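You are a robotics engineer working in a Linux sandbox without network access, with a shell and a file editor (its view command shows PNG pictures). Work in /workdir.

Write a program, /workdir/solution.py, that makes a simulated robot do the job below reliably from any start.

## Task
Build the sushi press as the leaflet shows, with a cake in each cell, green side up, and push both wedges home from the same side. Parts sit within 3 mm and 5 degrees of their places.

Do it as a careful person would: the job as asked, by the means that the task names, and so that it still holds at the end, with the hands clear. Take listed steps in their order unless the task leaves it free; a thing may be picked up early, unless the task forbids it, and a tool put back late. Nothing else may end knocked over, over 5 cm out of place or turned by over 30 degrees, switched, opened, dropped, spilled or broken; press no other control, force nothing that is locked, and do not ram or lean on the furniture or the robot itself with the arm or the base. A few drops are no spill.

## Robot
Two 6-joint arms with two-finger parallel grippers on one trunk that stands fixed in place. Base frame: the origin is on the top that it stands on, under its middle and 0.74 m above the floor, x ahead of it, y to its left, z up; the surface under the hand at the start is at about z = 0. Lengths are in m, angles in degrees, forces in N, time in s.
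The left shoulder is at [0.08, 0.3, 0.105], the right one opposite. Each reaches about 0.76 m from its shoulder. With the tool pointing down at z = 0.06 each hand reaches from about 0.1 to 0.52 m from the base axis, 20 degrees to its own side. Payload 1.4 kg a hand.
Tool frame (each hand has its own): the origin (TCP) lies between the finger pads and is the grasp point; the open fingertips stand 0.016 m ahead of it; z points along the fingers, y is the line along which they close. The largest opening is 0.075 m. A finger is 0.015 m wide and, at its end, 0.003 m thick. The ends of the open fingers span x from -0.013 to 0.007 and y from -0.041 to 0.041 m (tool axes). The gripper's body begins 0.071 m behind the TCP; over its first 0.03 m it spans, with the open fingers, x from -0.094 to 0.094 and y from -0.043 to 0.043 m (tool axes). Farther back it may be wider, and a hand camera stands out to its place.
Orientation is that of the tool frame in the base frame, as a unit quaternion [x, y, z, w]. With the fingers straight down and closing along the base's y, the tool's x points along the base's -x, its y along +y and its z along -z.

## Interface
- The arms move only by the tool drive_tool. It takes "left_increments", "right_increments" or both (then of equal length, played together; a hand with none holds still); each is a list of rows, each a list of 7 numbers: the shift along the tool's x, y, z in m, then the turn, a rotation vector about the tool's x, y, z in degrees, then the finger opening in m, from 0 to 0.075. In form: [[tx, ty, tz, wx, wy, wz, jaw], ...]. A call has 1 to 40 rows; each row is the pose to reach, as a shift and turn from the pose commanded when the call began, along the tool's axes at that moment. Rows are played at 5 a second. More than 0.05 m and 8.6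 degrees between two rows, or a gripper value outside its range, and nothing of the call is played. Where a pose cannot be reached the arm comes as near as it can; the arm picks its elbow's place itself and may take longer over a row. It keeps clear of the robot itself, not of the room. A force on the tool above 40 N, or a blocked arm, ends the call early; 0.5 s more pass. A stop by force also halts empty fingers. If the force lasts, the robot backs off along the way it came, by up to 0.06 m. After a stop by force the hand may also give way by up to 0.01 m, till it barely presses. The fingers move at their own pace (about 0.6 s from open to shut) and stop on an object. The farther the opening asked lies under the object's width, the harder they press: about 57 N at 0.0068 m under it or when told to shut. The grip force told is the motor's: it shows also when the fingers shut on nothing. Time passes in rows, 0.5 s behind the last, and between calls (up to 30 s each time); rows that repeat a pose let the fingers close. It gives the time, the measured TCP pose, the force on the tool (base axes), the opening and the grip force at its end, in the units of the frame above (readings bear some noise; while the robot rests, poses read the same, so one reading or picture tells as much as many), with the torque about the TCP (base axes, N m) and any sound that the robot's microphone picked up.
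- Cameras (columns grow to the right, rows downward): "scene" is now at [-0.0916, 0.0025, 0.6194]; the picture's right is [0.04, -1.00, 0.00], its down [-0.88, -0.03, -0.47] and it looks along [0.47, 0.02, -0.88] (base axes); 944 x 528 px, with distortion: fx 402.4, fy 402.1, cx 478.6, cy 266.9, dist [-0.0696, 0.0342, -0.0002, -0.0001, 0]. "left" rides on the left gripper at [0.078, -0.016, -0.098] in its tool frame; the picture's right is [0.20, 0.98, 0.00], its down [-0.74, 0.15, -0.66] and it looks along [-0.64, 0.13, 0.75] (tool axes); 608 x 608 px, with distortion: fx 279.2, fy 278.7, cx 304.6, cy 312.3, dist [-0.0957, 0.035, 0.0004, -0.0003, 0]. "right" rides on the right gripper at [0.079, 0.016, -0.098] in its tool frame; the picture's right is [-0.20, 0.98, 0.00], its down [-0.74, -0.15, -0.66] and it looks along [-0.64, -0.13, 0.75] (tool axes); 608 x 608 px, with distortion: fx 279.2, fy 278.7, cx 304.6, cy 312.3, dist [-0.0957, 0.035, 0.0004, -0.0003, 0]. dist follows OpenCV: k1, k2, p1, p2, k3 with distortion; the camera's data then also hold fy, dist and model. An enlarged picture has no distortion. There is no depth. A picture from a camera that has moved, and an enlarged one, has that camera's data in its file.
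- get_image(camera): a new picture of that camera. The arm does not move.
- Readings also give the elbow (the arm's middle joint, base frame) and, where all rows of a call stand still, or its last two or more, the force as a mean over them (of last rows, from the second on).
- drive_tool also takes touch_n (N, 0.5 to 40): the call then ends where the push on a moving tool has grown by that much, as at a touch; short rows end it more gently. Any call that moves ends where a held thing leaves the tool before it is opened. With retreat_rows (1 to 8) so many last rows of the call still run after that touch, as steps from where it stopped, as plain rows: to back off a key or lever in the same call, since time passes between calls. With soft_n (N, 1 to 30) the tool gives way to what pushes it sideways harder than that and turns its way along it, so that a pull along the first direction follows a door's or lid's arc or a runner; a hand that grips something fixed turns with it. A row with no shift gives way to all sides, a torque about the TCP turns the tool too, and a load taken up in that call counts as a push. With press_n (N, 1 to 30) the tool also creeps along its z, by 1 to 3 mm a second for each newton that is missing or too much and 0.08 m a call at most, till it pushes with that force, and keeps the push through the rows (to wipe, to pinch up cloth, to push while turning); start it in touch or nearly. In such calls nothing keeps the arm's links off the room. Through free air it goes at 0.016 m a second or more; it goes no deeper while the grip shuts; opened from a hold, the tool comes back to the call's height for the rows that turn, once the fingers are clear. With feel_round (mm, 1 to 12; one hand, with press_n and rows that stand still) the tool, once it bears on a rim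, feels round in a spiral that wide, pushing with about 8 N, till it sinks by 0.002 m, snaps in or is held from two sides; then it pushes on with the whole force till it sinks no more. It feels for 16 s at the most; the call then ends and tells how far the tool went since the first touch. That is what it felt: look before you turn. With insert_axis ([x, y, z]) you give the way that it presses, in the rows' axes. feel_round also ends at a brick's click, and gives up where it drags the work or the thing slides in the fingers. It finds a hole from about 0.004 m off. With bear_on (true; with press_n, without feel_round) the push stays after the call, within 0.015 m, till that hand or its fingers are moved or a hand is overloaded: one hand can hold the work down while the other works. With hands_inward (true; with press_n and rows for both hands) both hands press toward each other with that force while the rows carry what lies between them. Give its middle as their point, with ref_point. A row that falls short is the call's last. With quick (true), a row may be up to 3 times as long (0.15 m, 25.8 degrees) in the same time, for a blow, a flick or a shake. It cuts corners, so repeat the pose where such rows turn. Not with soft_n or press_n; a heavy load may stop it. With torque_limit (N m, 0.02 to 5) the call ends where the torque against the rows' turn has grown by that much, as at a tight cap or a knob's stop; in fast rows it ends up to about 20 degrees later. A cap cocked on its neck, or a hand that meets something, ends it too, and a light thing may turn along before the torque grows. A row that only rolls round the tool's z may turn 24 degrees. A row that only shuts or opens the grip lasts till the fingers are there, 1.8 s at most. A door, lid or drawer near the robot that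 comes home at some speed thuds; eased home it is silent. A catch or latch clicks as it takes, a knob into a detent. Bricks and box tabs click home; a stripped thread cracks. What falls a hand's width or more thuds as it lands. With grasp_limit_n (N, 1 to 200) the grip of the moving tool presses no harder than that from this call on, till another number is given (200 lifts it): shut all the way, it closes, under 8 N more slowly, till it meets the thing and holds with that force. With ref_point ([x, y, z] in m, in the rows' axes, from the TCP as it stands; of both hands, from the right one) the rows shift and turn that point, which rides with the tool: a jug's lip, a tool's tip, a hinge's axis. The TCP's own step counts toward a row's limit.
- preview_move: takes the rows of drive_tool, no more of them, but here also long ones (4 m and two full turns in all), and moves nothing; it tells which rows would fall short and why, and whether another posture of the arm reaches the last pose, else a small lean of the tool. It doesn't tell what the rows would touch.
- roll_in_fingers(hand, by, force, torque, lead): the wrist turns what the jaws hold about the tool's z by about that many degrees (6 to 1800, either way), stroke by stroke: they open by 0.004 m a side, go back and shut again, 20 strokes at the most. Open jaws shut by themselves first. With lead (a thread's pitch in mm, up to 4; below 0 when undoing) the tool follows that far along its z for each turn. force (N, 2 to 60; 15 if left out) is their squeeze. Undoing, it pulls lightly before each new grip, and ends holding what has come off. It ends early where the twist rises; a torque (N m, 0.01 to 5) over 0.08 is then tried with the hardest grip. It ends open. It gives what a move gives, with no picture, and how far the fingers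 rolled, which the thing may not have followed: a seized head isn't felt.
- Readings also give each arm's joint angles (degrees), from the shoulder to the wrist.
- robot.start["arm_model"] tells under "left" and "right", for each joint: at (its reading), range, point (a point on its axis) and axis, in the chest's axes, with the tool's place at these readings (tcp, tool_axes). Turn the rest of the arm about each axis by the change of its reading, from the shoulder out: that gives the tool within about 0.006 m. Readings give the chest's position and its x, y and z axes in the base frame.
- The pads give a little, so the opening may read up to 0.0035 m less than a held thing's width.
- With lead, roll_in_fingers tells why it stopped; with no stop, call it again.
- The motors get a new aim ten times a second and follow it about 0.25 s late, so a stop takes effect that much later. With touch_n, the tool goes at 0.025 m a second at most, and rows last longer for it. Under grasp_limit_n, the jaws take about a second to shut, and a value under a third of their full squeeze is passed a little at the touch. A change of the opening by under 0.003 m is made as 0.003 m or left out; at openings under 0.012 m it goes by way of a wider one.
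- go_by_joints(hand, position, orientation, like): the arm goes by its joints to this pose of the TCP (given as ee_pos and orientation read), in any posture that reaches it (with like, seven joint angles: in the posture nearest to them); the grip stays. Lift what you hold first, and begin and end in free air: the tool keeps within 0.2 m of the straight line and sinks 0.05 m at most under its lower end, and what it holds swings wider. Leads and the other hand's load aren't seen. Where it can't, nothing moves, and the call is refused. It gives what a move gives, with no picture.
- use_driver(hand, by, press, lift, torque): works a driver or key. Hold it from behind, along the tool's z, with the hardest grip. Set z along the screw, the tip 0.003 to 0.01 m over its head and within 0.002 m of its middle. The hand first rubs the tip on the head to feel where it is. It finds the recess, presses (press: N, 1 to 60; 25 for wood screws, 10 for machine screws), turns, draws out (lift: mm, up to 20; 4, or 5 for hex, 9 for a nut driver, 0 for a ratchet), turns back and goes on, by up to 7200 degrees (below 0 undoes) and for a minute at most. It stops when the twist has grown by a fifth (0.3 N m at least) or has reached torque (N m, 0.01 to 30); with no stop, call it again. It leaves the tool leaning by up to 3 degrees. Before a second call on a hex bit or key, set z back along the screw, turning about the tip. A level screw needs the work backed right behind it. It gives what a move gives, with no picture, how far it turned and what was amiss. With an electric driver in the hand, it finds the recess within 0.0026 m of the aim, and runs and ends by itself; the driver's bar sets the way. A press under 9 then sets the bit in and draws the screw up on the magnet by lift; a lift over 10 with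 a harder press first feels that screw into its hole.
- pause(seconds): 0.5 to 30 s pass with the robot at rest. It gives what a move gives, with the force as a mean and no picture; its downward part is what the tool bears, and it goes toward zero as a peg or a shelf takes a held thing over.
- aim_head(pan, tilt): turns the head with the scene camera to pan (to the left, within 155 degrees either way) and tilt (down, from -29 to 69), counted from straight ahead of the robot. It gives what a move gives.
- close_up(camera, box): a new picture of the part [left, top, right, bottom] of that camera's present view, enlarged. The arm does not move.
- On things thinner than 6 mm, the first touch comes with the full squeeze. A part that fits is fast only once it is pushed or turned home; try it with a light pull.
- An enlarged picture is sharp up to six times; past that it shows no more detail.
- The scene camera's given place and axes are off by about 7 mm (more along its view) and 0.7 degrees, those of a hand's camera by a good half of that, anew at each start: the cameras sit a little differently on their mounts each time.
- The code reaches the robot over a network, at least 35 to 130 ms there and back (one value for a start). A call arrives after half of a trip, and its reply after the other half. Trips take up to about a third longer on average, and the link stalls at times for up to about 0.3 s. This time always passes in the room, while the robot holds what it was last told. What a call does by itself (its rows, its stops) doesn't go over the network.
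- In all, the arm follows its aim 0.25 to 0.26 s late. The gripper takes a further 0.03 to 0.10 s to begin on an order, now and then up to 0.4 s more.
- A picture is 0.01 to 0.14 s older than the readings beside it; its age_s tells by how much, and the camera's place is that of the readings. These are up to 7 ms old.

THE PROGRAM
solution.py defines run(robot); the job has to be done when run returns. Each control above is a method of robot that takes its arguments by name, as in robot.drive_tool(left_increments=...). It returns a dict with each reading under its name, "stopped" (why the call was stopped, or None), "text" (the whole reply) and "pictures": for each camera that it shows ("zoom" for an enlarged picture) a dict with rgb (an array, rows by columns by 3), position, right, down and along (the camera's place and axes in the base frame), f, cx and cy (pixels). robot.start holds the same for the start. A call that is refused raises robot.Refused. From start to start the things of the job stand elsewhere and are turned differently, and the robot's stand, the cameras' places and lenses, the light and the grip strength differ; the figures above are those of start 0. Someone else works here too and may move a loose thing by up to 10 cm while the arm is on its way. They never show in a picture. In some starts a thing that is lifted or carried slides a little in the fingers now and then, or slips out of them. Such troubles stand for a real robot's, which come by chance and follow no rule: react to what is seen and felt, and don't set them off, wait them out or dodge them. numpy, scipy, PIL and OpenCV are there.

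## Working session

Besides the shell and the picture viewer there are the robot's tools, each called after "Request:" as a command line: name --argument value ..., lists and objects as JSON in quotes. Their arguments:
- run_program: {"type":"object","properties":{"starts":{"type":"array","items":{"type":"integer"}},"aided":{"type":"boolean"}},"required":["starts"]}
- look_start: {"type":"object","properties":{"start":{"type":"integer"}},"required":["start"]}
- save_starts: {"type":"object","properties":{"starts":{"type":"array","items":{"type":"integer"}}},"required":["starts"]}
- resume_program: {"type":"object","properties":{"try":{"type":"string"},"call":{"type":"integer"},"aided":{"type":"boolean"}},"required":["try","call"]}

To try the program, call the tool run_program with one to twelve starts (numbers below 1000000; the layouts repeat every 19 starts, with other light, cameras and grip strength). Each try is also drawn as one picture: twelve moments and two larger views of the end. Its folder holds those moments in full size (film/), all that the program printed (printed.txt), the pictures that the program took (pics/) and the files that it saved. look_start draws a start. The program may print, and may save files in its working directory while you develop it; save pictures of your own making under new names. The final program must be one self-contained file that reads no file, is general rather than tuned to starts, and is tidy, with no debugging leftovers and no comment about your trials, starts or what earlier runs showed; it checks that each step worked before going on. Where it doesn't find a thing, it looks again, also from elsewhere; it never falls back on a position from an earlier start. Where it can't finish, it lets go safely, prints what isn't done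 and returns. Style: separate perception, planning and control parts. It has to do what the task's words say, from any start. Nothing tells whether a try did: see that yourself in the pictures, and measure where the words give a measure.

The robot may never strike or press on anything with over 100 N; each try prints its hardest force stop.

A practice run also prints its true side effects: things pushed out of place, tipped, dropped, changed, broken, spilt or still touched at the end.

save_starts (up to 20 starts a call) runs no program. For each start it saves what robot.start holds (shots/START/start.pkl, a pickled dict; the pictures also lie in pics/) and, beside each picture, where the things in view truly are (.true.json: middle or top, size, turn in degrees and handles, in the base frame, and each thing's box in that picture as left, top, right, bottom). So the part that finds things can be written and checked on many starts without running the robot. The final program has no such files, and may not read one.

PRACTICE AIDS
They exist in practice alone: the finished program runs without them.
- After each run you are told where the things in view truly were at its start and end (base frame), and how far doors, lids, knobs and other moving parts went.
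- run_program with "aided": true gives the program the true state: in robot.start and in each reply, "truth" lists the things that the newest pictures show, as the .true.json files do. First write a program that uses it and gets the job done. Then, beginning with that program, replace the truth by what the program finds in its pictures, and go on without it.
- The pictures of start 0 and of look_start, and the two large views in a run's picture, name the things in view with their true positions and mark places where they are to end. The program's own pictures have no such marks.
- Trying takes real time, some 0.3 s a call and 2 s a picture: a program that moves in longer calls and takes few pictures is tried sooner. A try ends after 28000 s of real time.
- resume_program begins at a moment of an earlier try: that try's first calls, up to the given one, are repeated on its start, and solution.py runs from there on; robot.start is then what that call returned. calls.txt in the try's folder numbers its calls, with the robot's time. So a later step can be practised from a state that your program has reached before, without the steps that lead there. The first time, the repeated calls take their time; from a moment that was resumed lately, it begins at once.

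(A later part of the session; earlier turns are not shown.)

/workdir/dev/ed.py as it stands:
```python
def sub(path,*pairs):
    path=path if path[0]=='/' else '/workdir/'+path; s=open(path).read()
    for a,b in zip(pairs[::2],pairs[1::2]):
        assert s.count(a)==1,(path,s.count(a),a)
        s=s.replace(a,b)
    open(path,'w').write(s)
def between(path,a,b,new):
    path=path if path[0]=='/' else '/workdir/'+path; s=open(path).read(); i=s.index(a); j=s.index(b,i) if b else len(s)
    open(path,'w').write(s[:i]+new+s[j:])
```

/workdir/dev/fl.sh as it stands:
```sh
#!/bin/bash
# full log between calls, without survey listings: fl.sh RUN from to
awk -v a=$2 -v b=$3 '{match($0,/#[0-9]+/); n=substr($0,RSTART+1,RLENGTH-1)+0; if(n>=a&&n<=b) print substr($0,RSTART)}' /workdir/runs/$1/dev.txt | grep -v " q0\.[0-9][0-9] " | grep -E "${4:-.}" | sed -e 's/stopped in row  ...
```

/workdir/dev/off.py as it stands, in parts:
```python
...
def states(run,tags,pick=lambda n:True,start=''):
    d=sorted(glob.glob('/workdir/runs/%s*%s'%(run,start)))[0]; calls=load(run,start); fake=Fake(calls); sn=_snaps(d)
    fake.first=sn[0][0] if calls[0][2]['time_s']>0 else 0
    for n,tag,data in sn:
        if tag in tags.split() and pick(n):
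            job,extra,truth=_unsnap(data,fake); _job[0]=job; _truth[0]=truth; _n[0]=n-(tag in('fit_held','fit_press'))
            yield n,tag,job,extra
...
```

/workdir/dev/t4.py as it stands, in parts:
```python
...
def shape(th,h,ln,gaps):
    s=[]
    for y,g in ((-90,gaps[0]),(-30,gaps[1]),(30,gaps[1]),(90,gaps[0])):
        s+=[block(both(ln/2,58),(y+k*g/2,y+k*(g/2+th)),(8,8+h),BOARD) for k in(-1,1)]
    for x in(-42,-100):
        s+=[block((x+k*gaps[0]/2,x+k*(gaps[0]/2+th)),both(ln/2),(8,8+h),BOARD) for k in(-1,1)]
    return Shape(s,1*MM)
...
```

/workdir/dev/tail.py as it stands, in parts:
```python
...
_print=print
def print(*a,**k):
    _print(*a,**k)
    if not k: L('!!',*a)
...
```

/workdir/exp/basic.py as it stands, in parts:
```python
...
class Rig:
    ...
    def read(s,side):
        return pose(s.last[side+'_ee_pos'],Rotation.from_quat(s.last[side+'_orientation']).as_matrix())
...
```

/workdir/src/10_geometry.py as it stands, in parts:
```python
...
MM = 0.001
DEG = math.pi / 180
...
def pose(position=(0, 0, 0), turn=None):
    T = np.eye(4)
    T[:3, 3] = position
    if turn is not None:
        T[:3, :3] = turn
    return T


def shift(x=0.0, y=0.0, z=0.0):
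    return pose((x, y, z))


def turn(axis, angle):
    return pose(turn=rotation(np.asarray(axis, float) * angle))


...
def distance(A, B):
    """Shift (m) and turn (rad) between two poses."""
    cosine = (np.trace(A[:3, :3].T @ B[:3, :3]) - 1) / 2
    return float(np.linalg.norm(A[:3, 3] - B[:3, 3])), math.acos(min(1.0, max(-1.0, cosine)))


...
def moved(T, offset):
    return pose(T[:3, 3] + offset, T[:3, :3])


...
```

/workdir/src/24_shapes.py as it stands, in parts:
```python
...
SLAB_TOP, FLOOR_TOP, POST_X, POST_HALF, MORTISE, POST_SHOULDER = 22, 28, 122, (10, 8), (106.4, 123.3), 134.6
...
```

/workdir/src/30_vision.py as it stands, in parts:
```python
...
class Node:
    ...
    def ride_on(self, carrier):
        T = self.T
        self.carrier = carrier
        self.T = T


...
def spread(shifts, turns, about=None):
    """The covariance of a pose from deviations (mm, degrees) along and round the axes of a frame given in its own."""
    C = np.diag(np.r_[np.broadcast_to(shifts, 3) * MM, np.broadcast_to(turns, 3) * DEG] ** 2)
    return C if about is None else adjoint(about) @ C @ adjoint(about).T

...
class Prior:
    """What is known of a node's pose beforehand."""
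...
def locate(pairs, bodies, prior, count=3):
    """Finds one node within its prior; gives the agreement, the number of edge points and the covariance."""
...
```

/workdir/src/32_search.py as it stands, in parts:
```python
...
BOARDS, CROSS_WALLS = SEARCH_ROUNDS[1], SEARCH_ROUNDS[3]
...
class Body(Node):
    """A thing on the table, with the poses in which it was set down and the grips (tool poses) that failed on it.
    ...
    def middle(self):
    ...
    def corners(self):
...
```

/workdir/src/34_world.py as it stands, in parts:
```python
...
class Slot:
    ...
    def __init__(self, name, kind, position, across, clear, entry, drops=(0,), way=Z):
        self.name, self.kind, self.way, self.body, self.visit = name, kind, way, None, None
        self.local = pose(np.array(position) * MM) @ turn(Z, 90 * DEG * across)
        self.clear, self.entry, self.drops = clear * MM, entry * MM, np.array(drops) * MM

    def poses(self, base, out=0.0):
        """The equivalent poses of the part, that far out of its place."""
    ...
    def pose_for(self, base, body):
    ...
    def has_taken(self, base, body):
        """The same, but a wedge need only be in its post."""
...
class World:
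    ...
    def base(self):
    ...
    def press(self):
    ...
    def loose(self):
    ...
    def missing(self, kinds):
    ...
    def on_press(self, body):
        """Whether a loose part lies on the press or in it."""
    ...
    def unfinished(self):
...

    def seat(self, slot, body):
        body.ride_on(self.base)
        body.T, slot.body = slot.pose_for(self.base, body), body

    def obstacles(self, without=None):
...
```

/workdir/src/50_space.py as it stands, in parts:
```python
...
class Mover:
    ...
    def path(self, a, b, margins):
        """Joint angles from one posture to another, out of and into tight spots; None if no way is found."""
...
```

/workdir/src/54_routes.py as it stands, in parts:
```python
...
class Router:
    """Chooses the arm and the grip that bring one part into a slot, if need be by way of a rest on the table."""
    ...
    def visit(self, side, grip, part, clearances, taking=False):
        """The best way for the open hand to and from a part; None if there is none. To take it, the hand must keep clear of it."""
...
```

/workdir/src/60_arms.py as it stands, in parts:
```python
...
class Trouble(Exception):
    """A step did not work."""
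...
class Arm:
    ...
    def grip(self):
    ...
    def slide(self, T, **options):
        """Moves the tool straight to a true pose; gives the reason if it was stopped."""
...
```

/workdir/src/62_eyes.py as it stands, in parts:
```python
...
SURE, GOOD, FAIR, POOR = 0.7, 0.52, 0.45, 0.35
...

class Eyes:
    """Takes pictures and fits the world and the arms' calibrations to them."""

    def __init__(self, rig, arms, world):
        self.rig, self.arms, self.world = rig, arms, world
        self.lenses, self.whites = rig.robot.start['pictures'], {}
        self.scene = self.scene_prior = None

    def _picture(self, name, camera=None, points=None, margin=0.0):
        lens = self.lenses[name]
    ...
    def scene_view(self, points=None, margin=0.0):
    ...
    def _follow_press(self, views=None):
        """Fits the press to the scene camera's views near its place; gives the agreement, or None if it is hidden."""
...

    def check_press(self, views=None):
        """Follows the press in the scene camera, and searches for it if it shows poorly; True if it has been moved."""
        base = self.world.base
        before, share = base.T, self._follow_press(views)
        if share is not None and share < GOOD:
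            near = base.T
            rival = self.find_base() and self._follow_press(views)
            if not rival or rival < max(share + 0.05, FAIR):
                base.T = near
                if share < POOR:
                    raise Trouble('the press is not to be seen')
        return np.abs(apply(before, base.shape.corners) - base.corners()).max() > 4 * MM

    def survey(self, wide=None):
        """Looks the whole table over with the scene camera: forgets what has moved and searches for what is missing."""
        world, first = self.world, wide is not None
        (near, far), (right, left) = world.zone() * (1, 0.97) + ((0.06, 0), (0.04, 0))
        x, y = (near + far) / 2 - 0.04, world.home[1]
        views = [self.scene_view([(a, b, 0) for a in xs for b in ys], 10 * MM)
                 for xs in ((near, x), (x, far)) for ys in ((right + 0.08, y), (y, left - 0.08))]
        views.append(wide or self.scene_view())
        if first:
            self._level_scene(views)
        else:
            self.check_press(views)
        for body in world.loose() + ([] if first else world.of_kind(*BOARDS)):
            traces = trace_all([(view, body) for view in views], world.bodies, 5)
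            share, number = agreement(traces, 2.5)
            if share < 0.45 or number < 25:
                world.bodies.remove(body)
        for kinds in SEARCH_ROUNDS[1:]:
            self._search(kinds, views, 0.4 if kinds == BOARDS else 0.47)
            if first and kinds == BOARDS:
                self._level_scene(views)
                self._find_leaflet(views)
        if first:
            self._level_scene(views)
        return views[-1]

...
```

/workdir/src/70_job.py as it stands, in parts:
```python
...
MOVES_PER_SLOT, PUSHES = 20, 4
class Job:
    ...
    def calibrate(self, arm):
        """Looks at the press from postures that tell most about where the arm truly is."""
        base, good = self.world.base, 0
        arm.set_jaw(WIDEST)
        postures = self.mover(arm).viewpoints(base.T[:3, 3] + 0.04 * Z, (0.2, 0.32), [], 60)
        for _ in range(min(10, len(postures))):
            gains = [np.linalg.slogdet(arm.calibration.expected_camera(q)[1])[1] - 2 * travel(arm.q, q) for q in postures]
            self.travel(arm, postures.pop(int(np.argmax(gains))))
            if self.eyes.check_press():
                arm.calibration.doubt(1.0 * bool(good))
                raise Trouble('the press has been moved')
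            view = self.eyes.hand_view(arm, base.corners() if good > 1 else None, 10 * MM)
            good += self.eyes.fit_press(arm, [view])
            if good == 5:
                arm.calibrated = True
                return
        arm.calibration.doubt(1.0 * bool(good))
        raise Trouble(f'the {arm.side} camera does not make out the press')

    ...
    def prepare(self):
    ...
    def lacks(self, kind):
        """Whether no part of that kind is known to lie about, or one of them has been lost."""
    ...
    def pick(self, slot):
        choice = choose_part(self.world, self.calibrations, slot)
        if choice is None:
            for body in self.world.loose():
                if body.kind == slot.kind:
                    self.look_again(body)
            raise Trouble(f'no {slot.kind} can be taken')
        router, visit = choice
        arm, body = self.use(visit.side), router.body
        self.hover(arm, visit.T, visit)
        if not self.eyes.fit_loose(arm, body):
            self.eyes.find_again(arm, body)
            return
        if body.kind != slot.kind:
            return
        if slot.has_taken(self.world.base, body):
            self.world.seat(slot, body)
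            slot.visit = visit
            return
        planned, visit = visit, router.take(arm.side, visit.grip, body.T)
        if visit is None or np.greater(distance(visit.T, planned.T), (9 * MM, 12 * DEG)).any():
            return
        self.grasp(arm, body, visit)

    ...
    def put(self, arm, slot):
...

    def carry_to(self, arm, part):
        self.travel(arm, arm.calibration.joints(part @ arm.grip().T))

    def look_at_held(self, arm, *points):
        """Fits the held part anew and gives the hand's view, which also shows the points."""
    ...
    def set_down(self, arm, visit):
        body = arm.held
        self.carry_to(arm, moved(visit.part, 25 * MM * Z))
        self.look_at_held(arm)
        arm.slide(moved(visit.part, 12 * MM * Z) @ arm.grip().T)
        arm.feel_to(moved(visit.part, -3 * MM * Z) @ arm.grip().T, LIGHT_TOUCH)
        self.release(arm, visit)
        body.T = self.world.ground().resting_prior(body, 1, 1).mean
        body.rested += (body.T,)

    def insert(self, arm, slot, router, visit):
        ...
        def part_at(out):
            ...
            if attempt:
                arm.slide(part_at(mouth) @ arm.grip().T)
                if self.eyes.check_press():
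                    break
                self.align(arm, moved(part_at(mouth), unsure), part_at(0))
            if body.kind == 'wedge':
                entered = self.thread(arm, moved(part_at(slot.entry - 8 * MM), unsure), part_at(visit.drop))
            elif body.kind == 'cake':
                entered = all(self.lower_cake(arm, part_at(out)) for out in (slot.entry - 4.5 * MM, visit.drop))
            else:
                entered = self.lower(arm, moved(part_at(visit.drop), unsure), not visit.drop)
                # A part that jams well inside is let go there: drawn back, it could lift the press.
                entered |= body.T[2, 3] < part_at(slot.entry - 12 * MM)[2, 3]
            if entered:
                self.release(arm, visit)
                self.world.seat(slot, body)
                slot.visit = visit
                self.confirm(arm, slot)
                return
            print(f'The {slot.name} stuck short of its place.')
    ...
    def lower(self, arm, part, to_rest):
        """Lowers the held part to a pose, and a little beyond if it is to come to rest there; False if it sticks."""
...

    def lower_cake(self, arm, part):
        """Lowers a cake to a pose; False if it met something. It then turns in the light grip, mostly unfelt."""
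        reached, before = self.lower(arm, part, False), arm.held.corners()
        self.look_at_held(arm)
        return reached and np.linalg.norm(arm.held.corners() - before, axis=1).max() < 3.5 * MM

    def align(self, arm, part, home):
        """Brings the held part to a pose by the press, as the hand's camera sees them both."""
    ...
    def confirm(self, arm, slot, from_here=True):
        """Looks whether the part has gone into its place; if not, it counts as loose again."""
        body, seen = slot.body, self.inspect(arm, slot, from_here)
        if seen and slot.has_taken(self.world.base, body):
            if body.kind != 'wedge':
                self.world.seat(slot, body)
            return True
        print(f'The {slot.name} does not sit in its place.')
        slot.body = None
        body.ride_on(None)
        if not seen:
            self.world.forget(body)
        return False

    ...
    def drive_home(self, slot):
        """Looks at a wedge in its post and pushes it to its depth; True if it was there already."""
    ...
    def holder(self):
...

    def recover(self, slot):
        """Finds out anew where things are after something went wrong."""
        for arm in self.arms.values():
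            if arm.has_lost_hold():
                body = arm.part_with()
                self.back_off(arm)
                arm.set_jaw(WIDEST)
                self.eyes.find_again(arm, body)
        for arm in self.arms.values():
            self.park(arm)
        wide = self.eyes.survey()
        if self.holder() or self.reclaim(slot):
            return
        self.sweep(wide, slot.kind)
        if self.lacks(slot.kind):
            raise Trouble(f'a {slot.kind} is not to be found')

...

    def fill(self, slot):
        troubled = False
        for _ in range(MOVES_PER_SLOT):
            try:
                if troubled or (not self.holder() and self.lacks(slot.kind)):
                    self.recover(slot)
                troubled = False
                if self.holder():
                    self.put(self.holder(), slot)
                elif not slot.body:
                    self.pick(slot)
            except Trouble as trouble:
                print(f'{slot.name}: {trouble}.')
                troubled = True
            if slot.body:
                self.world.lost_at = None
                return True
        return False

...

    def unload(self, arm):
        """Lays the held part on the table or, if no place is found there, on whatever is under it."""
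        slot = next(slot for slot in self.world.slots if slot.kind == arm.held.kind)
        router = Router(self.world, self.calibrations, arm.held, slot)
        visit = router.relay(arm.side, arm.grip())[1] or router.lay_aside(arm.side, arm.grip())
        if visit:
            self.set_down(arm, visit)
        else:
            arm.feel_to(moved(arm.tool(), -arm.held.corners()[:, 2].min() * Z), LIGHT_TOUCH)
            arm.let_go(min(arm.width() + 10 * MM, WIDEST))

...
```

```bash
cd /workdir && sed -n 330,420p src/30_vision.py; cat > dev/q.py <<'E'
exec(open('/workdir/dev/off.py').read())
import sys,collections
_log=open('/dev/null','w')
for st in sys.argv[2:]:
  _print(st,end=': ')
  for n,tag,job,extra in states(sys.argv[1],'put',start=st):
    w=job.world
    if not 2<=len(w.press())<=7: continue
    view=job.eyes.scene_view(w.base.corners(),10*MM); out=[]
    for b in w.press()[1:3]:
        T=b.T
        sh,nu,_=locate([(view,b)],w.bodies,Prior(b,spread(0.7,0.5)),3); b.T=T
        out.append('%.2f/%d'%(sh,nu))
    _print(n,*out,end=' | ')
  _print()
E
python3 dev/q.py 045 29 19 22 23 24 25 26 27 28 36 2>&1 | cut -c1-420
```

```text
def adjoint(T):
    A = np.kron(np.eye(2), T[:3, :3])
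    A[:3, 3:] = skew(T[:3, 3]) @ T[:3, :3]
    return A


class Prior:
    """What is known of a node's pose beforehand."""

    def __init__(self, node, covariance, mean=None):
        self.node, self.covariance, self.weight = node, covariance, np.linalg.inv(covariance)
        self.mean = node.T if mean is None else mean

    def error(self):
        return to_twist(inverse(self.mean) @ self.node.T)

    def cost(self):
        return float(self.error() @ self.weight @ self.error())


def noise(trace):
    """The deviation of one edge point in pixels, widened because neighbours err alike."""
    depth = np.linalg.norm(trace.view.camera.T[:3, 3] - trace.body.T[:3, 3])
    return (1.2 + 0.4 * MM * trace.view.focal[0] / max(depth, 0.1)) * max(1.0, len(trace.index) / 150) ** 0.5


def adjust(traces, priors, widths):
    """Moves the nodes that have a prior till the edges fit; gives each node's covariance."""
    span = {prior.node: slice(6 * i, 6 * i + 6) for i, prior in enumerate(priors)}
    for width in widths:
        A, b = np.zeros((6 * len(span),) * 2), np.zeros(6 * len(span))
        for trace in traces:
            gone, slopes = trace.linearise()
            gap, trust, _ = trace.pull(gone, width)
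            for node in span.keys() & slopes.keys():
                weighted = slopes[node].T * trust / (noise(trace) ** 2 + width ** 2)
                b[span[node]] += weighted @ gap
                for other in span.keys() & slopes.keys():
                    A[span[node], span[other]] += weighted @ slopes[other]
        for prior in priors:
            A[span[prior.node], span[prior.node]] += prior.weight
            b[span[prior.node]] -= prior.weight @ prior.error()
        step = np.linalg.solve(A, b)
        for node, part in span.items():
            node.T = node.T @ from_twist(step[part])
    C = np.linalg.inv(A)
    return {node: C[part, part] for node, part in span.items()}


def trace_all(pairs, bodies, reach, most=700):
    traces = [Trace(view, body, bodies, most) for view, body in pairs if view.shows(body)]
    traces = [trace for trace in traces if len(trace.index) >= 6]
    for trace in traces:
        trace.measure(round(reach * trace.grain))
    return traces


def agreement(traces, width=1.2):
    """The share of the edge points that lie on an edge of the picture, and their number."""
    if not traces:
        return 0.0, 0
    hits = np.concatenate([trace.pull(trace.linearise()[0], width)[2] / trace.body.shape.crispness for trace in traces])
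    weights = np.concatenate([trace.weights() for trace in traces])
    return float(hits @ weights / weights.sum()), round(weights.sum())


def support(share, number):
    """How many more edge points agree than would by chance. This tells poses apart that have most edges in common."""
    return (share - 0.3) * number


def refine(pairs, bodies, priors, reach=6):
    """Fits from a good start. Pairs are (view, body); bodies are all that may hide others."""
    traces = trace_all(pairs, bodies, reach)
    covariances = adjust(traces, priors, [reach / 2, reach / 3, 1.5, 1.5, 1.2, 1.2, 1.0, 1.0])
    return traces, covariances


def proposals(pairs, bodies, prior, count):
    """The likeliest distinct poses of one node within its prior."""
    node, root = prior.node, np.linalg.cholesky(prior.covariance)
    traces = trace_all(pairs, bodies, 1, max(60, 360 // len(pairs)))
    if not traces:
        return [node.T]
    J = np.vstack([trace.linearise()[1][node] for trace in traces]) @ root
    reach = int(np.clip(2.8 * np.percentile(np.linalg.norm(J, axis=1), 80), 6, 90))
    for trace in traces:
        trace.measure(reach)
    strength = np.vstack([t.strength for t in traces])
29: 104 0.87/28 | 131 0.79/452 0.76/452 | 172 0.77/231 0.16/367 | 200 0.05/142 0.23/320 | 230 0.76/201 0.17/413 | 257 0.77/188 0.15/424 | 287 0.76/195 0.17/415 | 315 0.77/185 0.17/414 | 344 0.76/185 0.14/418 | 372 0.76/200 0.13/410 | 
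19: 76 0.70/468 | 105 0.70/477 0.68/507 | 137 0.78/417 0.76/420 | 182 0.00/0 0.00/0 | 212 0.78/223 0.79/132 | 239 0.78/219 0.77/225 | 265 0.76/420 0.77/421 | 293 0.77/393 0.77/394 | 319 0.77/383 0.77/385 | 346 0.00/0 0.88/23 | 
22: 63 0.78/440 | 86 0.80/440 0.78/440 | 138 0.00/0 0.00/0 | 167 0.79/382 0.77/383 | 193 0.78/363 0.77/363 | 220 0.81/349 0.76/344 | 
23: 66 0.78/448 | 91 0.79/448 0.73/449 | 119 0.78/420 0.72/422 | 165 0.00/0 0.00/0 | 195 0.78/393 0.70/391 | 221 0.79/368 0.70/368 | 254 0.80/361 0.67/362 | 
24: 92 0.76/449 | 114 0.77/449 0.78/448 | 139 0.78/424 0.81/414 | 177 0.79/396 0.83/391 | 203 0.79/390 0.82/390 | 261 0.82/361 0.82/362 | 
25: 66 0.75/449 | 92 0.74/449 0.73/448 | 115 0.85/45 0.77/127 | 163 0.00/0 0.00/0 | 192 0.73/391 0.73/391 | 219 0.70/386 0.73/385 | 251 0.00/0 0.00/0 | 
26: 75 0.79/444 | 100 0.80/435 0.80/445 | 126 0.80/444 0.80/445 | 147 0.00/0 0.00/0 | 199 0.00/0 0.00/0 | 228 0.79/386 0.80/386 | 259 0.78/380 0.77/382 | 292 0.78/356 0.81/355 | 
27: 67 0.78/448 | 95 0.78/448 0.79/448 | 117 0.78/448 0.79/448 | 171 0.00/0 0.00/0 | 205 0.79/390 0.82/392 | 229 0.78/372 0.80/373 | 260 0.78/170 0.80/180 | 
28: 67 0.79/449 | 93 0.80/449 0.82/450 | 121 0.80/449 0.81/450 | 173 0.00/0 0.75/17 | 204 0.78/395 0.80/395 | 230 0.78/371 0.81/370 | 259 0.77/210 0.80/285 | 
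36: 118 0.77/442 | 145 0.78/442 0.77/441 | 175 0.79/411 0.80/409 | 196 0.79/411 0.80/409 | 230 0.80/376 0.81/371 | 257 0.79/371 0.81/381 | 288 0.77/76 0.81/82 | 
```

```bash
cd /workdir && python3 - <<'E'
import sys,re; sys.path.insert(0,'dev')
from ed import *
sub('src/34_world.py','''    def seat(self, slot, body):
        body.ride_on(self.base)
        body.T, slot.body = slot.pose_for(self.base, body), body
''','''    def next_slot(self, kind=None):
        """The first empty slot, or the first for that kind of part."""
        return next((slot for slot in self.slots if not slot.body and kind in (None, slot.kind)), None)

    def seat(self, slot, body):
        body.ride_on(self.base)
        body.T, slot.body = slot.pose_for(self.base, body), body

    def unseat(self, slot):
        slot.body.ride_on(None)
        slot.body = None
''')
sub('src/62_eyes.py','''class Eyes:
''','''def toppled_priors(body, home):
    """The ways in which a long wall may lean or lie after it was pushed over in its groove."""
    edge = (FLOOR_TOP - SLAB_TOP) * MM
    return [Prior(body, spread((3, 4, 2), (8, 1, 1), pose(body.shape.centre)),
                  home @ shift(y=-s * 5 * MM, z=edge) @ turn(X, s * lean * DEG) @ shift(y=s * 5 * MM, z=-sunk * MM))
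            for s in (1, -1) for lean, sunk in ((90, 11), (90, 4), (60, 6), (35, 6), (18, 6))]


class Eyes:
''','''    def check_press(self, views=None):
        """Follows the press in the scene camera, and searches for it if it shows poorly; True if it has been moved."""
        base = self.world.base
        before, share = base.T, self._follow_press(views)
''','''    def check_press(self, views=None):
        """Follows the press in the scene camera, and searches for it if it shows poorly; True if it has been moved."""
        base = self.world.base
        before, share = base.T, self._follow_press(views)
''','''    def survey(self, wide=None):''','''    def toppled_walls(self, views=None):
        """The slots whose long wall no longer shows in its groove. Once the cross walls are all in, none can fall."""
        world, slots = self.world, []
        for slot in world.slots:
            if slot.kind == 'long wall' and slot.body and world.next_slot('divider'):
                views, body = views or [self.scene_view(world.base.corners(), 10 * MM)], slot.body
                share, number, _ = locate([(view, body) for view in views], world.bodies, Prior(body, spread(0.7, 0.5)), 3)
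                world.seat(slot, body)
                slots += [slot] * (share < POOR and number > 120)
        return slots

    def _find_toppled(self, views):
        """Looks for a missing long wall inside the press, where it doesn't stand out by its colour."""
        world = self.world
        for slot in world.slots:
            if slot.kind == 'long wall' and slot.visit and not slot.body and world.missing([slot.kind]):
                body, fits = Body(slot.kind, np.eye(4)), []
                for prior in toppled_priors(body, slot.poses(world.base)[0]):
                    body.T = prior.mean
                    fits.append((locate([(view, body) for view in views], world.bodies + [body], prior, 4)[0], len(fits), body.T))
                share, _, body.T = max(fits)
                world.bodies += [body] * (share > GOOD)

    def survey(self, wide=None):''','''            self.check_press(views)
        for body in world.loose()''','''            self.check_press(views)
        for slot in self.toppled_walls(views):
            print(f'The {slot.name} has fallen over.')
            for other in world.slots:
                if other is slot or (other.body and other.kind in CROSS_WALLS):
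                    world.unseat(other)
        for body in world.loose()''','''                world.bodies.remove(body)
        for kinds in SEARCH''','''                world.bodies.remove(body)
        self._find_toppled(views)
        for kinds in SEARCH''')
s=open('src/70_job.py').read()
a=s.index('    def fill(self, slot):'); b=s.index('    def unload')
s=s[:a]+'''    def advance(self, slot):
        """Makes one move toward filling a slot. What lies on the press out of its turn is taken off first."""
        world, arm = self.world, self.holder()
        if arm and arm.held.kind == slot.kind:
            self.put(arm, slot)
        elif arm:
            self.unload(arm)
        else:
            strays = [body for body in world.loose() if body.kind != slot.kind and world.on_press(body)]
            self.pick(world.next_slot(max(strays, key=lambda body: body.middle()[2]).kind) if strays else slot)

    def fill(self):
        """Works on the first empty slot till none is left; False if one of them takes too many moves."""
        world, troubled = self.world, False
        while slot := world.next_slot():
            slot.moves += 1
            if slot.moves > MOVES_PER_SLOT:
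                return False
            try:
                if troubled or (not self.holder() and self.lacks(slot.kind)):
                    self.recover()
                troubled = False
                if world.next_slot() is slot:
                    self.advance(slot)
            except Trouble as trouble:
                print(f'{slot.name}: {trouble}.')
                troubled = True
            if slot.body:
                world.lost_at = None
        return True

    def build(self):
        """Fills the slots in their order. Work on one wedge can loosen the other, so they are seen to in turn."""
        self.prepare()
        wedges = [slot for slot in self.world.slots if slot.kind == 'wedge']
        for round_ in range(1, 2 * PUSHES):
            if not self.fill():
                return
            try:
                if self.drive_home(wedges[round_ % 2]) and round_ > 1 and not self.world.unfinished():
                    return
            except Trouble as trouble:
                print(f'Pushing a wedge home: {trouble}.')

'''+s[b:]
open('src/70_job.py','w').write(s)
sub('src/34_world.py','''self.body, self.visit = name, kind, way, None, None''','''self.body, self.visit, self.moves = name, kind, way, None, None, 0''')
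sub('src/70_job.py','def recover(self, slot):','def recover(self):',
'''        wide = self.eyes.survey()
        if self.holder()''','''        wide, slot = self.eyes.survey(), self.world.next_slot()
        if self.holder()''',
'''        if slot.has_taken(self.world.base, body):
            self.world.seat(slot, body)
            slot.visit = visit
            return
        planned''','''        if slot is self.world.next_slot() and slot.has_taken(self.world.base, body):
            self.world.seat(slot, body)
            slot.visit = visit
            return
        planned''',
'''        slot.body = None
        body.ride_on(None)
        if not seen:''','''        self.world.unseat(slot)
        if not seen:''',
'''        self.eyes.check_press()
        router = Router(self.world, self.calibrations, arm.held, slot)
''','''        self.check_walls()
        router = Router(self.world, self.calibrations, arm.held, slot)
''',
'''    def carry_to(self, arm, part):''','''    def check_walls(self):
        """Checks the press and its long walls, which fall over easily; True if the press has been moved."""
        has_moved = self.eyes.check_press()
        if self.eyes.toppled_walls():
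            raise Trouble('a long wall does not show in its groove')
        return has_moved

    def carry_to(self, arm, part):''',
'''                if self.eyes.check_press():
                    break
''','''                if self.check_walls():
                    break
''',
'''        self.look_at_held(arm)
        arm.slide(moved(visit.part, 12''','''        self.look_at_held(arm)
        if np.greater(distance(visit.part @ arm.grip().T, visit.T), (6 * MM, 4 * DEG)).any():
            return
        arm.slide(moved(visit.part, 12''',
'''                entered = all(self.lower_cake(arm, part_at(out)) for out in (slot.entry - 4.5 * MM, visit.drop))
            else:
                entered = self.lower(arm, moved(part_at(visit.drop), unsure), not visit.drop)
''','''                entered = all(self.ease_down(arm, part_at(out)) for out in (slot.entry - 4.5 * MM, visit.drop))
            else:
                entered = body.kind not in CROSS_WALLS or self.ease_down(arm, moved(part_at(slot.entry - 4.5 * MM), unsure))
                entered = entered and self.lower(arm, moved(part_at(visit.drop), unsure), not visit.drop)
''',
'''    def lower_cake(self, arm, part):
        """Lowers a cake to a pose; False if it met something. It then turns in the light grip, mostly unfelt."""
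''','''    def ease_down(self, arm, part):
        """Lowers the held part a short way; False if it met something. It then turns in the grip, mostly unfelt."""
''','''axis=1).max() < 3.5 * MM

    def align''','''axis=1).max() < (3.5 if arm.held.kind == 'cake' else 2.5) * MM

    def align''')
E
grep -n "def locate" -A22 src/30_vision.py; grep -n "unload" src/70_job.py; dev/fl.sh 045_start29 153 202 'PICK|PUT|!!|check' | cut -c1-150
```

```text
444:def locate(pairs, bodies, prior, count=3):
445-    """Finds one node within its prior; gives the agreement, the number of edge points and the covariance."""
446-    node, results = prior.node, []
447-    for T in proposals(pairs, bodies, prior, count):
448-        node.T = T
449-        refine(pairs, bodies, [prior], 7)
450-        traces, covariances = refine(pairs, bodies, [prior], 4)
451-        share, number = agreement(traces)
452-        results.append((share - 0.002 * prior.cost(), share, number, covariances[node], node.T))
453-    _, share, number, covariance, node.T = max(results, key=lambda r: r[0])
454-    return share, number, covariance
455-
424:            self.unload(arm)
462:    def unload(self, arm):
481:                        self.unload(arm)
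#153 !! The left end wall does not sit in its place.
#153 PICK left end wall right w10 tilt 12 cam-low jaw 22 g1.7 c0.5 at [425.4 -52.4 64.9] 
#163 PICK left end wall right w10 tilt 21 cam-low jaw 22 g1.7 c0.1 at [423.2 -55.5 76.6] 
#173 check False 0.53/1490 [0. 0. 0. 0. 0. 0.]
#173 PUT right w10 tilt 15 cam-low jaw 20 g0.0 c3.8 drop 0.008 at [420.4 -54.6 70.6]
#189 !! The left end wall does not sit in its place.
#189 PICK left end wall right w10 tilt 10 cam-low jaw 28 g1.7 c0.5 at [424.9 -54.1 65.1] 
#202 check False 0.46/1208 [0. 0. 0. 0. 0. 0.]
#202 PUT right w10 tilt 17 cam-low jaw 20 g0.0 c2.7 drop 0.008 at [422.7 -54.2 70.2]
```

```bash
cd /workdir && wc -l src/*.py && cat dev/tail.py && cat dev/patch.py && cat mk.sh
```

```text
    96 src/10_geometry.py
   131 src/20_solids.py
    43 src/22_robot_shapes.py
   113 src/24_shapes.py
   455 src/30_vision.py
   268 src/32_search.py
   138 src/34_world.py
   137 src/40_kinematics.py
   194 src/50_space.py
   101 src/52_grips.py
   331 src/54_routes.py
   178 src/60_arms.py
   368 src/62_eyes.py
   496 src/70_job.py
  3049 total

# ---------------- dev harness ----------------
import pickle,time,traceback,sys,os
np.set_printoptions(precision=1,suppress=True,linewidth=200)
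_log=open('dev.txt','w'); _t0=time.time(); _n=[0]; _job=[None]; _truth=[[]]; _pic=[0]
_NAMES={'sushi press base':'base','long mould wall':'long wall','thick end wall':'end wall','thin divider':'divider','knotweed sushi cake':'cake','pressing lid':'lid','cross bar':'bar','wedge':'wedge','sushi mould board':'mould board','sushi cake board':'cake board'}
def L(*a):
    print('%4.0f %4.0f #%d'%(time.time()-_t0,_job[0].rig.readings.get('time_s',0) if _job[0] else 0,_n[0]),*a,file=_log,flush=True)
def _tw(T): return to_twist(T)/np.r_[[MM]*3,[DEG]*3]
_still={}
def _watch(truth):
    for t in truth:
        if t['name'] in _NAMES and 'board' not in t['name'] and 'base' not in t['name']: continue
        if 'bowl' in t['name']: continue
        c=np.array(t.get('centre',t.get('top',[0,0,0])),float); s=_still.setdefault(t['name'],[c,c])
        if np.linalg.norm(c-s[1])>3*MM: L('!! TRUE MOVE',t['name'],(c-s[1])/MM); s[1]=c
class _Robot:
    def __init__(s,r):
        s.r=r; s.start=r.start; s.Refused=r.Refused; s.f=None if os.environ.get('REPLAY') else open('calls.pkl','wb'); s.save('start',{},r.start); _truth[0]=r.start.get('truth',[])
    def save(s,name,kw,rep):
        if s.f is None: return
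        rep=dict(rep); rep['pictures']={k:dict(p,rgb=cv2.imencode('.png',np.ascontiguousarray(p['rgb']),[cv2.IMWRITE_PNG_COMPRESSION,1])[1]) for k,p in (rep.get('pictures') or {}).items()}
        pickle.dump((name,kw,rep),s.f); s.f.flush()
    def __getattr__(s,name):
        def f(**kw):
            rep=getattr(s.r,name)(**kw); _n[0]+=1; s.save(name,kw,rep)
            if rep.get('truth'): _truth[0]=rep['truth']; _watch(rep['truth'])
            if name=='drive_tool':
                side='left' if 'left_increments' in kw else 'right'
                snd=[l for l in rep.get('text','').split('\n') if 'sound' in l.lower() or 'heard' in l.lower()]
                if rep['stopped'] or snd or 'touch_n' in kw or 'short' in rep.get('text',''): L('      drive',side,len(kw[side+'_increments']),np.array(kw[side+'_increments'][-1][:3])/MM,{k:v for k,v in kw.items() if 'incr' not in k},'F',np.array(rep[side+'_contact_force']),'w %.1f'%(rep[side+'_gripper_width']/MM),(rep['stopped'] or '')[:70],snd or '','SHORT' if 'short' in rep.get('text','') else '')
            return rep
        return f
def _err(b):
    ts=[t for t in _truth[0] if _NAMES.get(t['name'])==b.kind]
    if not ts: return ''
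    t=min(ts,key=lambda t:np.linalg.norm(b.middle()-t['centre']))
    return 'err %s yaw %.0f/%.0f tilt %.0f/%.0f'%((b.middle()-t['centre'])/MM,math.atan2(b.T[1,0],b.T[0,0])/DEG,t['yaw'],math.acos(min(1,b.T[2,2]))/DEG,t['tilt'])
def _true_off(slot,w):
    ts=[t for t in _truth[0] if _NAMES.get(t['name'])==slot.kind]; bs=[t for t in _truth[0] if t['name']=='sushi press base']
    if not ts or not bs: return ''
    c=np.array(bs[0]['centre'])*(1,1,0); B=max((pose(c)@turn(Z,bs[0]['yaw']*DEG+k) for k in (0,math.pi)),key=lambda T:T[0,1])
    o=min((apply(inverse(B),t['centre'])-apply(slot.local,SHAPES[slot.kind].centre) for t in ts),key=np.linalg.norm)
    return 'TRUE %s'%(o/MM)
def _draw(views,bodies,tag):
    for view in views:
        im=np.ascontiguousarray((255*(view.rgb[...,::-1]/255)**.75).astype(np.uint8))
        for b in bodies:
            if not view.shows(b): continue
            t=Trace(view,b,_job[0].world.bodies,most=500)
            for u in view.project(apply(b.T,t.points)): cv2.circle(im,tuple(np.round(u*16).astype(int)),12,(255,0,0) if b.carrier is not view.camera else (0,0,255),-1,cv2.LINE_AA,4)
        cv2.putText(im,'%d %s'%(_n[0],tag),(4,16),0,.55,(0,255,255),2)
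        os.makedirs('ov',exist_ok=True); _pic[0]+=1; cv2.imwrite('ov/%03d_%03d_%s.jpg'%(_n[0],_pic[0],tag),im)
def _wrap(cls,name,after=None,before=None):
    f=getattr(cls,name)
    def g(s,*a,**k):
        c=before(s,*a,**k) if before else None
        r=f(s,*a,**k)
        if after: after(s,r,c,*a,**k)
        return r
    setattr(cls,name,g)
_last=[None]; _views=[]
_locate=locate
def locate(*a,**k):
    r=_locate(*a,**k); _last[0]='%.2f/%d'%r[:2]; return r
_wrap(Eyes,'hand_view',lambda s,r,c,*a,**k:_views.append(r) or _views.__delitem__(slice(0,-5)))
_wrap(Eyes,'scene_view',lambda s,r,c,*a,**k:_views.append(r) or _views.__delitem__(slice(0,-5)))
def _a(s,r,c,arm,views,without=None):
    L('    press',arm.side,r,_last[0],'cam moved',_tw(inverse(c)@arm.camera.T),'mount',arm.calibration.state[12:15]/MM,'sd',np.sqrt(np.diag(arm.calibration.covariance)[12:15])/MM)
    if without is None: _draw(views,s.world.bodies,'press')
_wrap(Eyes,'fit_press',_a,lambda s,arm,*a,**k:arm.camera.T)
def _a(s,r,c,arm,view):
    P=inverse(arm.tool()@PAD); L('    held',r,_last[0],'moved',_tw(P@arm.held.T@inverse(P@c)),'w %.1f'%(arm.width()/MM),_err(arm.held))
    _draw([view],[arm.held],'held')
_wrap(Eyes,'fit_bar_ends',lambda s,r,c,b:(L('    ends',_last[0],(b.middle()-c)/MM,_err(b),'base',_err(s.world.base)),_draw(_views[-1:],[b],'ends')),lambda s,b:b.middle())
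_wrap(Eyes,'fit_held',_a,lambda s,arm,view:arm.held.T)
def _a(s,r,c,arm,body):
    L('    loose',body.kind,r,_last[0],'moved',_tw(inverse(c[0])@body.T),'cam',_tw(inverse(c[1])@arm.camera.T),_err(body)); _draw(_views[-1:],s.world.bodies,'loose')
_wrap(Eyes,'fit_loose',_a,lambda s,arm,body:(body.T,arm.camera.T))
def _a(s,r,c,arm,slot,fall):
    o,a=slot.offset(s.world.base,slot.body); L('    seated',r,_last[0],o/MM,_true_off(slot,s.world),'%.1f deg'%(a/DEG),_err(slot.body)); _draw(_views[-1:],s.world.bodies,'seated')
_wrap(Eyes,'fit_seated',_a)
_wrap(Eyes,'fit_pushed_press',lambda s,r,c,arm,view:(L('    pushed',r,_last[0],'wedge by',(arm.held.middle()-c)/MM),_draw([view],s.world.bodies,'pushed')),lambda s,arm,view:arm.held.middle())
_wrap(Eyes,'check_press',lambda s,r,c,*a:L('    check moved' if r else '    check',r,_last[0],_tw(inverse(c)@s.world.base.T)),lambda s,*a:s.world.base.T)
def _a(s,r,c,*a):
    L('  survey: missing',s.world.missing(COUNTS),'cam',_tw(inverse(s.scene_prior.mean)@s.scene.T))
    for b in s.world.bodies: L('      %-11s q%.2f'%(b.kind,b.quality),b.middle()/MM,'tilt %.0f'%(math.acos(min(1,b.T[2,2]))/DEG),_err(b))
    _draw(_views[-5:],s.world.bodies,'survey')
_wrap(Eyes,'survey',_a)
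_wrap(Eyes,'search_missing',lambda s,r,c,arm:(L('    sweep missing',s.world.missing(RESTS)),_draw([r],s.world.bodies,'sweep')))
_wrap(Eyes,'find_again',lambda s,r,c,arm,b:(L('    find again',b in s.world.bodies,b.middle()/MM,_err(b)),_draw(_views[-1:],s.world.bodies,'again')))
def _v(v): return v and '%s w%.0f tilt %.0f %s jaw %.0f g%.1f c%.1f drop %s at %s'%(v.side,v.grip.width/MM,math.acos(min(1,-v.T[2,2]))/DEG,'cam-low' if v.T[2,0]<-.1 else 'cam-high' if v.T[2,0]>.1 else '',v.jaw/MM,getattr(v.grip,'cost',0),v.cost,v.drop,v.T[:3,3]/MM)
_choose=choose_part
def choose_part(w,c,slot):
    r=_choose(w,c,slot); L('PICK',slot.name,r and _v(r[1]),r and (r[1].grip.askew/DEG if r[1].grip.askew.any() else '')); return r
_wrap(Router,'next_visit',lambda s,r,c,*a:L('PUT',_v(r)))
_wrap(Arm,'feel_to',lambda s,r,c,T,f:L('    feel_to left %.1f'%(r/MM),(s.tool()[:3,3]-T[:3,3])/MM,'%.1f deg'%(distance(s.tool(),T)[1]/DEG)))
_wrap(Arm,'set_jaw',lambda s,r,c,jaw,**k:k and L('    shut',k,'w %.1f'%(s.width()/MM),'N',s.rig.readings[s.side+'_gripper_force']))
_wrap(Job,'__init__',lambda s,r,c,*a:_job.__setitem__(0,s))
import io
class _P(pickle.Pickler):
    def persistent_id(s,o):
        if isinstance(o,Shape): return next((k for k,v in SHAPES.items() if v is o),'cake')
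        if isinstance(o,_Robot): return '@robot'
        if isinstance(o,type) and globals().get(o.__name__) is o: return '@'+o.__name__
        if isinstance(o,np.ndarray) and o.dtype==np.uint8 and o.ndim==3: return ('rgb',o.shape)
def _unsnap(data,robot):
    class U(pickle.Unpickler):
        def persistent_load(s,k):
            return np.broadcast_to(np.uint8(0),k[1]) if isinstance(k,tuple) else robot if k=='@robot' else globals()[k[1:]] if k[0]=='@' else SHAPES[k]
    return U(io.BytesIO(data)).load()
def _snap(tag,*extra):
    b=io.BytesIO(); _P(b).dump((_job[0],extra,_truth[0]))
    with open('snaps.pkl','ab') as f: pickle.dump((_n[0],tag,b.getvalue()),f)
def _snaps(d):
    f=open(d+'/snaps.pkl','rb'); out=[]
    while True:
        try: out.append(pickle.load(f))
        except EOFError: return out
_SNAP=[True]
for _name in ('fit_loose','find_again','fit_seated','fit_held','fit_press'):
    _wrap(Eyes,_name,None,lambda s,arm,*a,_name=_name,**k:_SNAP[0] and _snap(_name,arm,*[x for x in a if not isinstance(x,(View,list))]))
for _name in ('pick','put'):
    _wrap(Job,_name,None,lambda s,*a,_name=_name:_SNAP[0] and _snap(_name,*a))
_print=print
def print(*a,**k):
    _print(*a,**k)
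    if not k: L('!!',*a)
_run=run; _Job=Job
def run(robot):
    global Job
    robot=_Robot(robot)
    if robot.start['time_s']>0:
        d,n=open('/workdir/dev/resume.txt').read().split(); _n[0]=int(n)
        job,extra,_=_unsnap([x for x in _snaps(d) if x[0]==int(n)][-1][2],robot); _job[0]=job
        Job.__new__=lambda c,*a:job; Job.__init__=lambda s,r:None; Job.prepare=lambda s:None
        if os.path.exists('/workdir/dev/patch.py'): 
            g=dict(globals(),job=job,extra=extra); exec(open('/workdir/dev/patch.py').read(),g)
            if g.get('STOP'): return
    try: _run(robot)
    except Exception: print(traceback.format_exc()[-1500:])
    L('end')
    try: _judge(robot)
    except Exception: print(traceback.format_exc()[-600:])
def _judge(robot):
    if not _truth[0]: return
    robot.get_image(camera='scene'); w=_job[0].world; bad=[]; out=[]
    bs=[t for t in _truth[0] if t['name']=='sushi press base'][0]
    B=max((pose(np.array(bs['centre'])*(1,1,0))@turn(Z,bs['yaw']*DEG+k) for k in (0,math.pi)),key=lambda T:T[0,1])
    for slot in w.slots:
        ts=[t for t in _truth[0] if _NAMES.get(t['name'])==slot.kind]
        if slot.kind=='cake': ts=[t for t in ts if np.linalg.norm(apply(inverse(B),t['centre'])-apply(slot.local,SHAPES['cake'].centre))<25*MM]
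        if not ts and slot.kind=='cake' and slot.body: continue
        if not ts: bad.append(slot.name+' unseen'); continue
        o,t=min((((apply(inverse(B),t['centre'])-apply(slot.local,SHAPES[slot.kind].centre))/MM,t) for t in ts),key=lambda x:np.linalg.norm(x[0]))
        if np.linalg.norm(o)>(7 if slot.kind=='cake' else 2.6) or t['tilt']>4: bad.append('%s %s t%d'%(slot.name,o.round(),t['tilt']))
        if slot.kind=='wedge': out.append(round(o[1],1))
    print('JUDGE','FAIL '+'; '.join(bad)[:300] if bad else 'OK','wedges',*out,{k:((v[1]-v[0])/MM).round().tolist() for k,v in _still.items() if np.linalg.norm(v[1]-v[0])>3*MM} or '')
for s,t in zip(job.world.slots,leaflet_slots()):
    b,v=s.body,s.visit; s.__dict__.update(t.__dict__); s.body=b; s.visit=v
#!/bin/bash
cat "$@" > /workdir/solution.py
```

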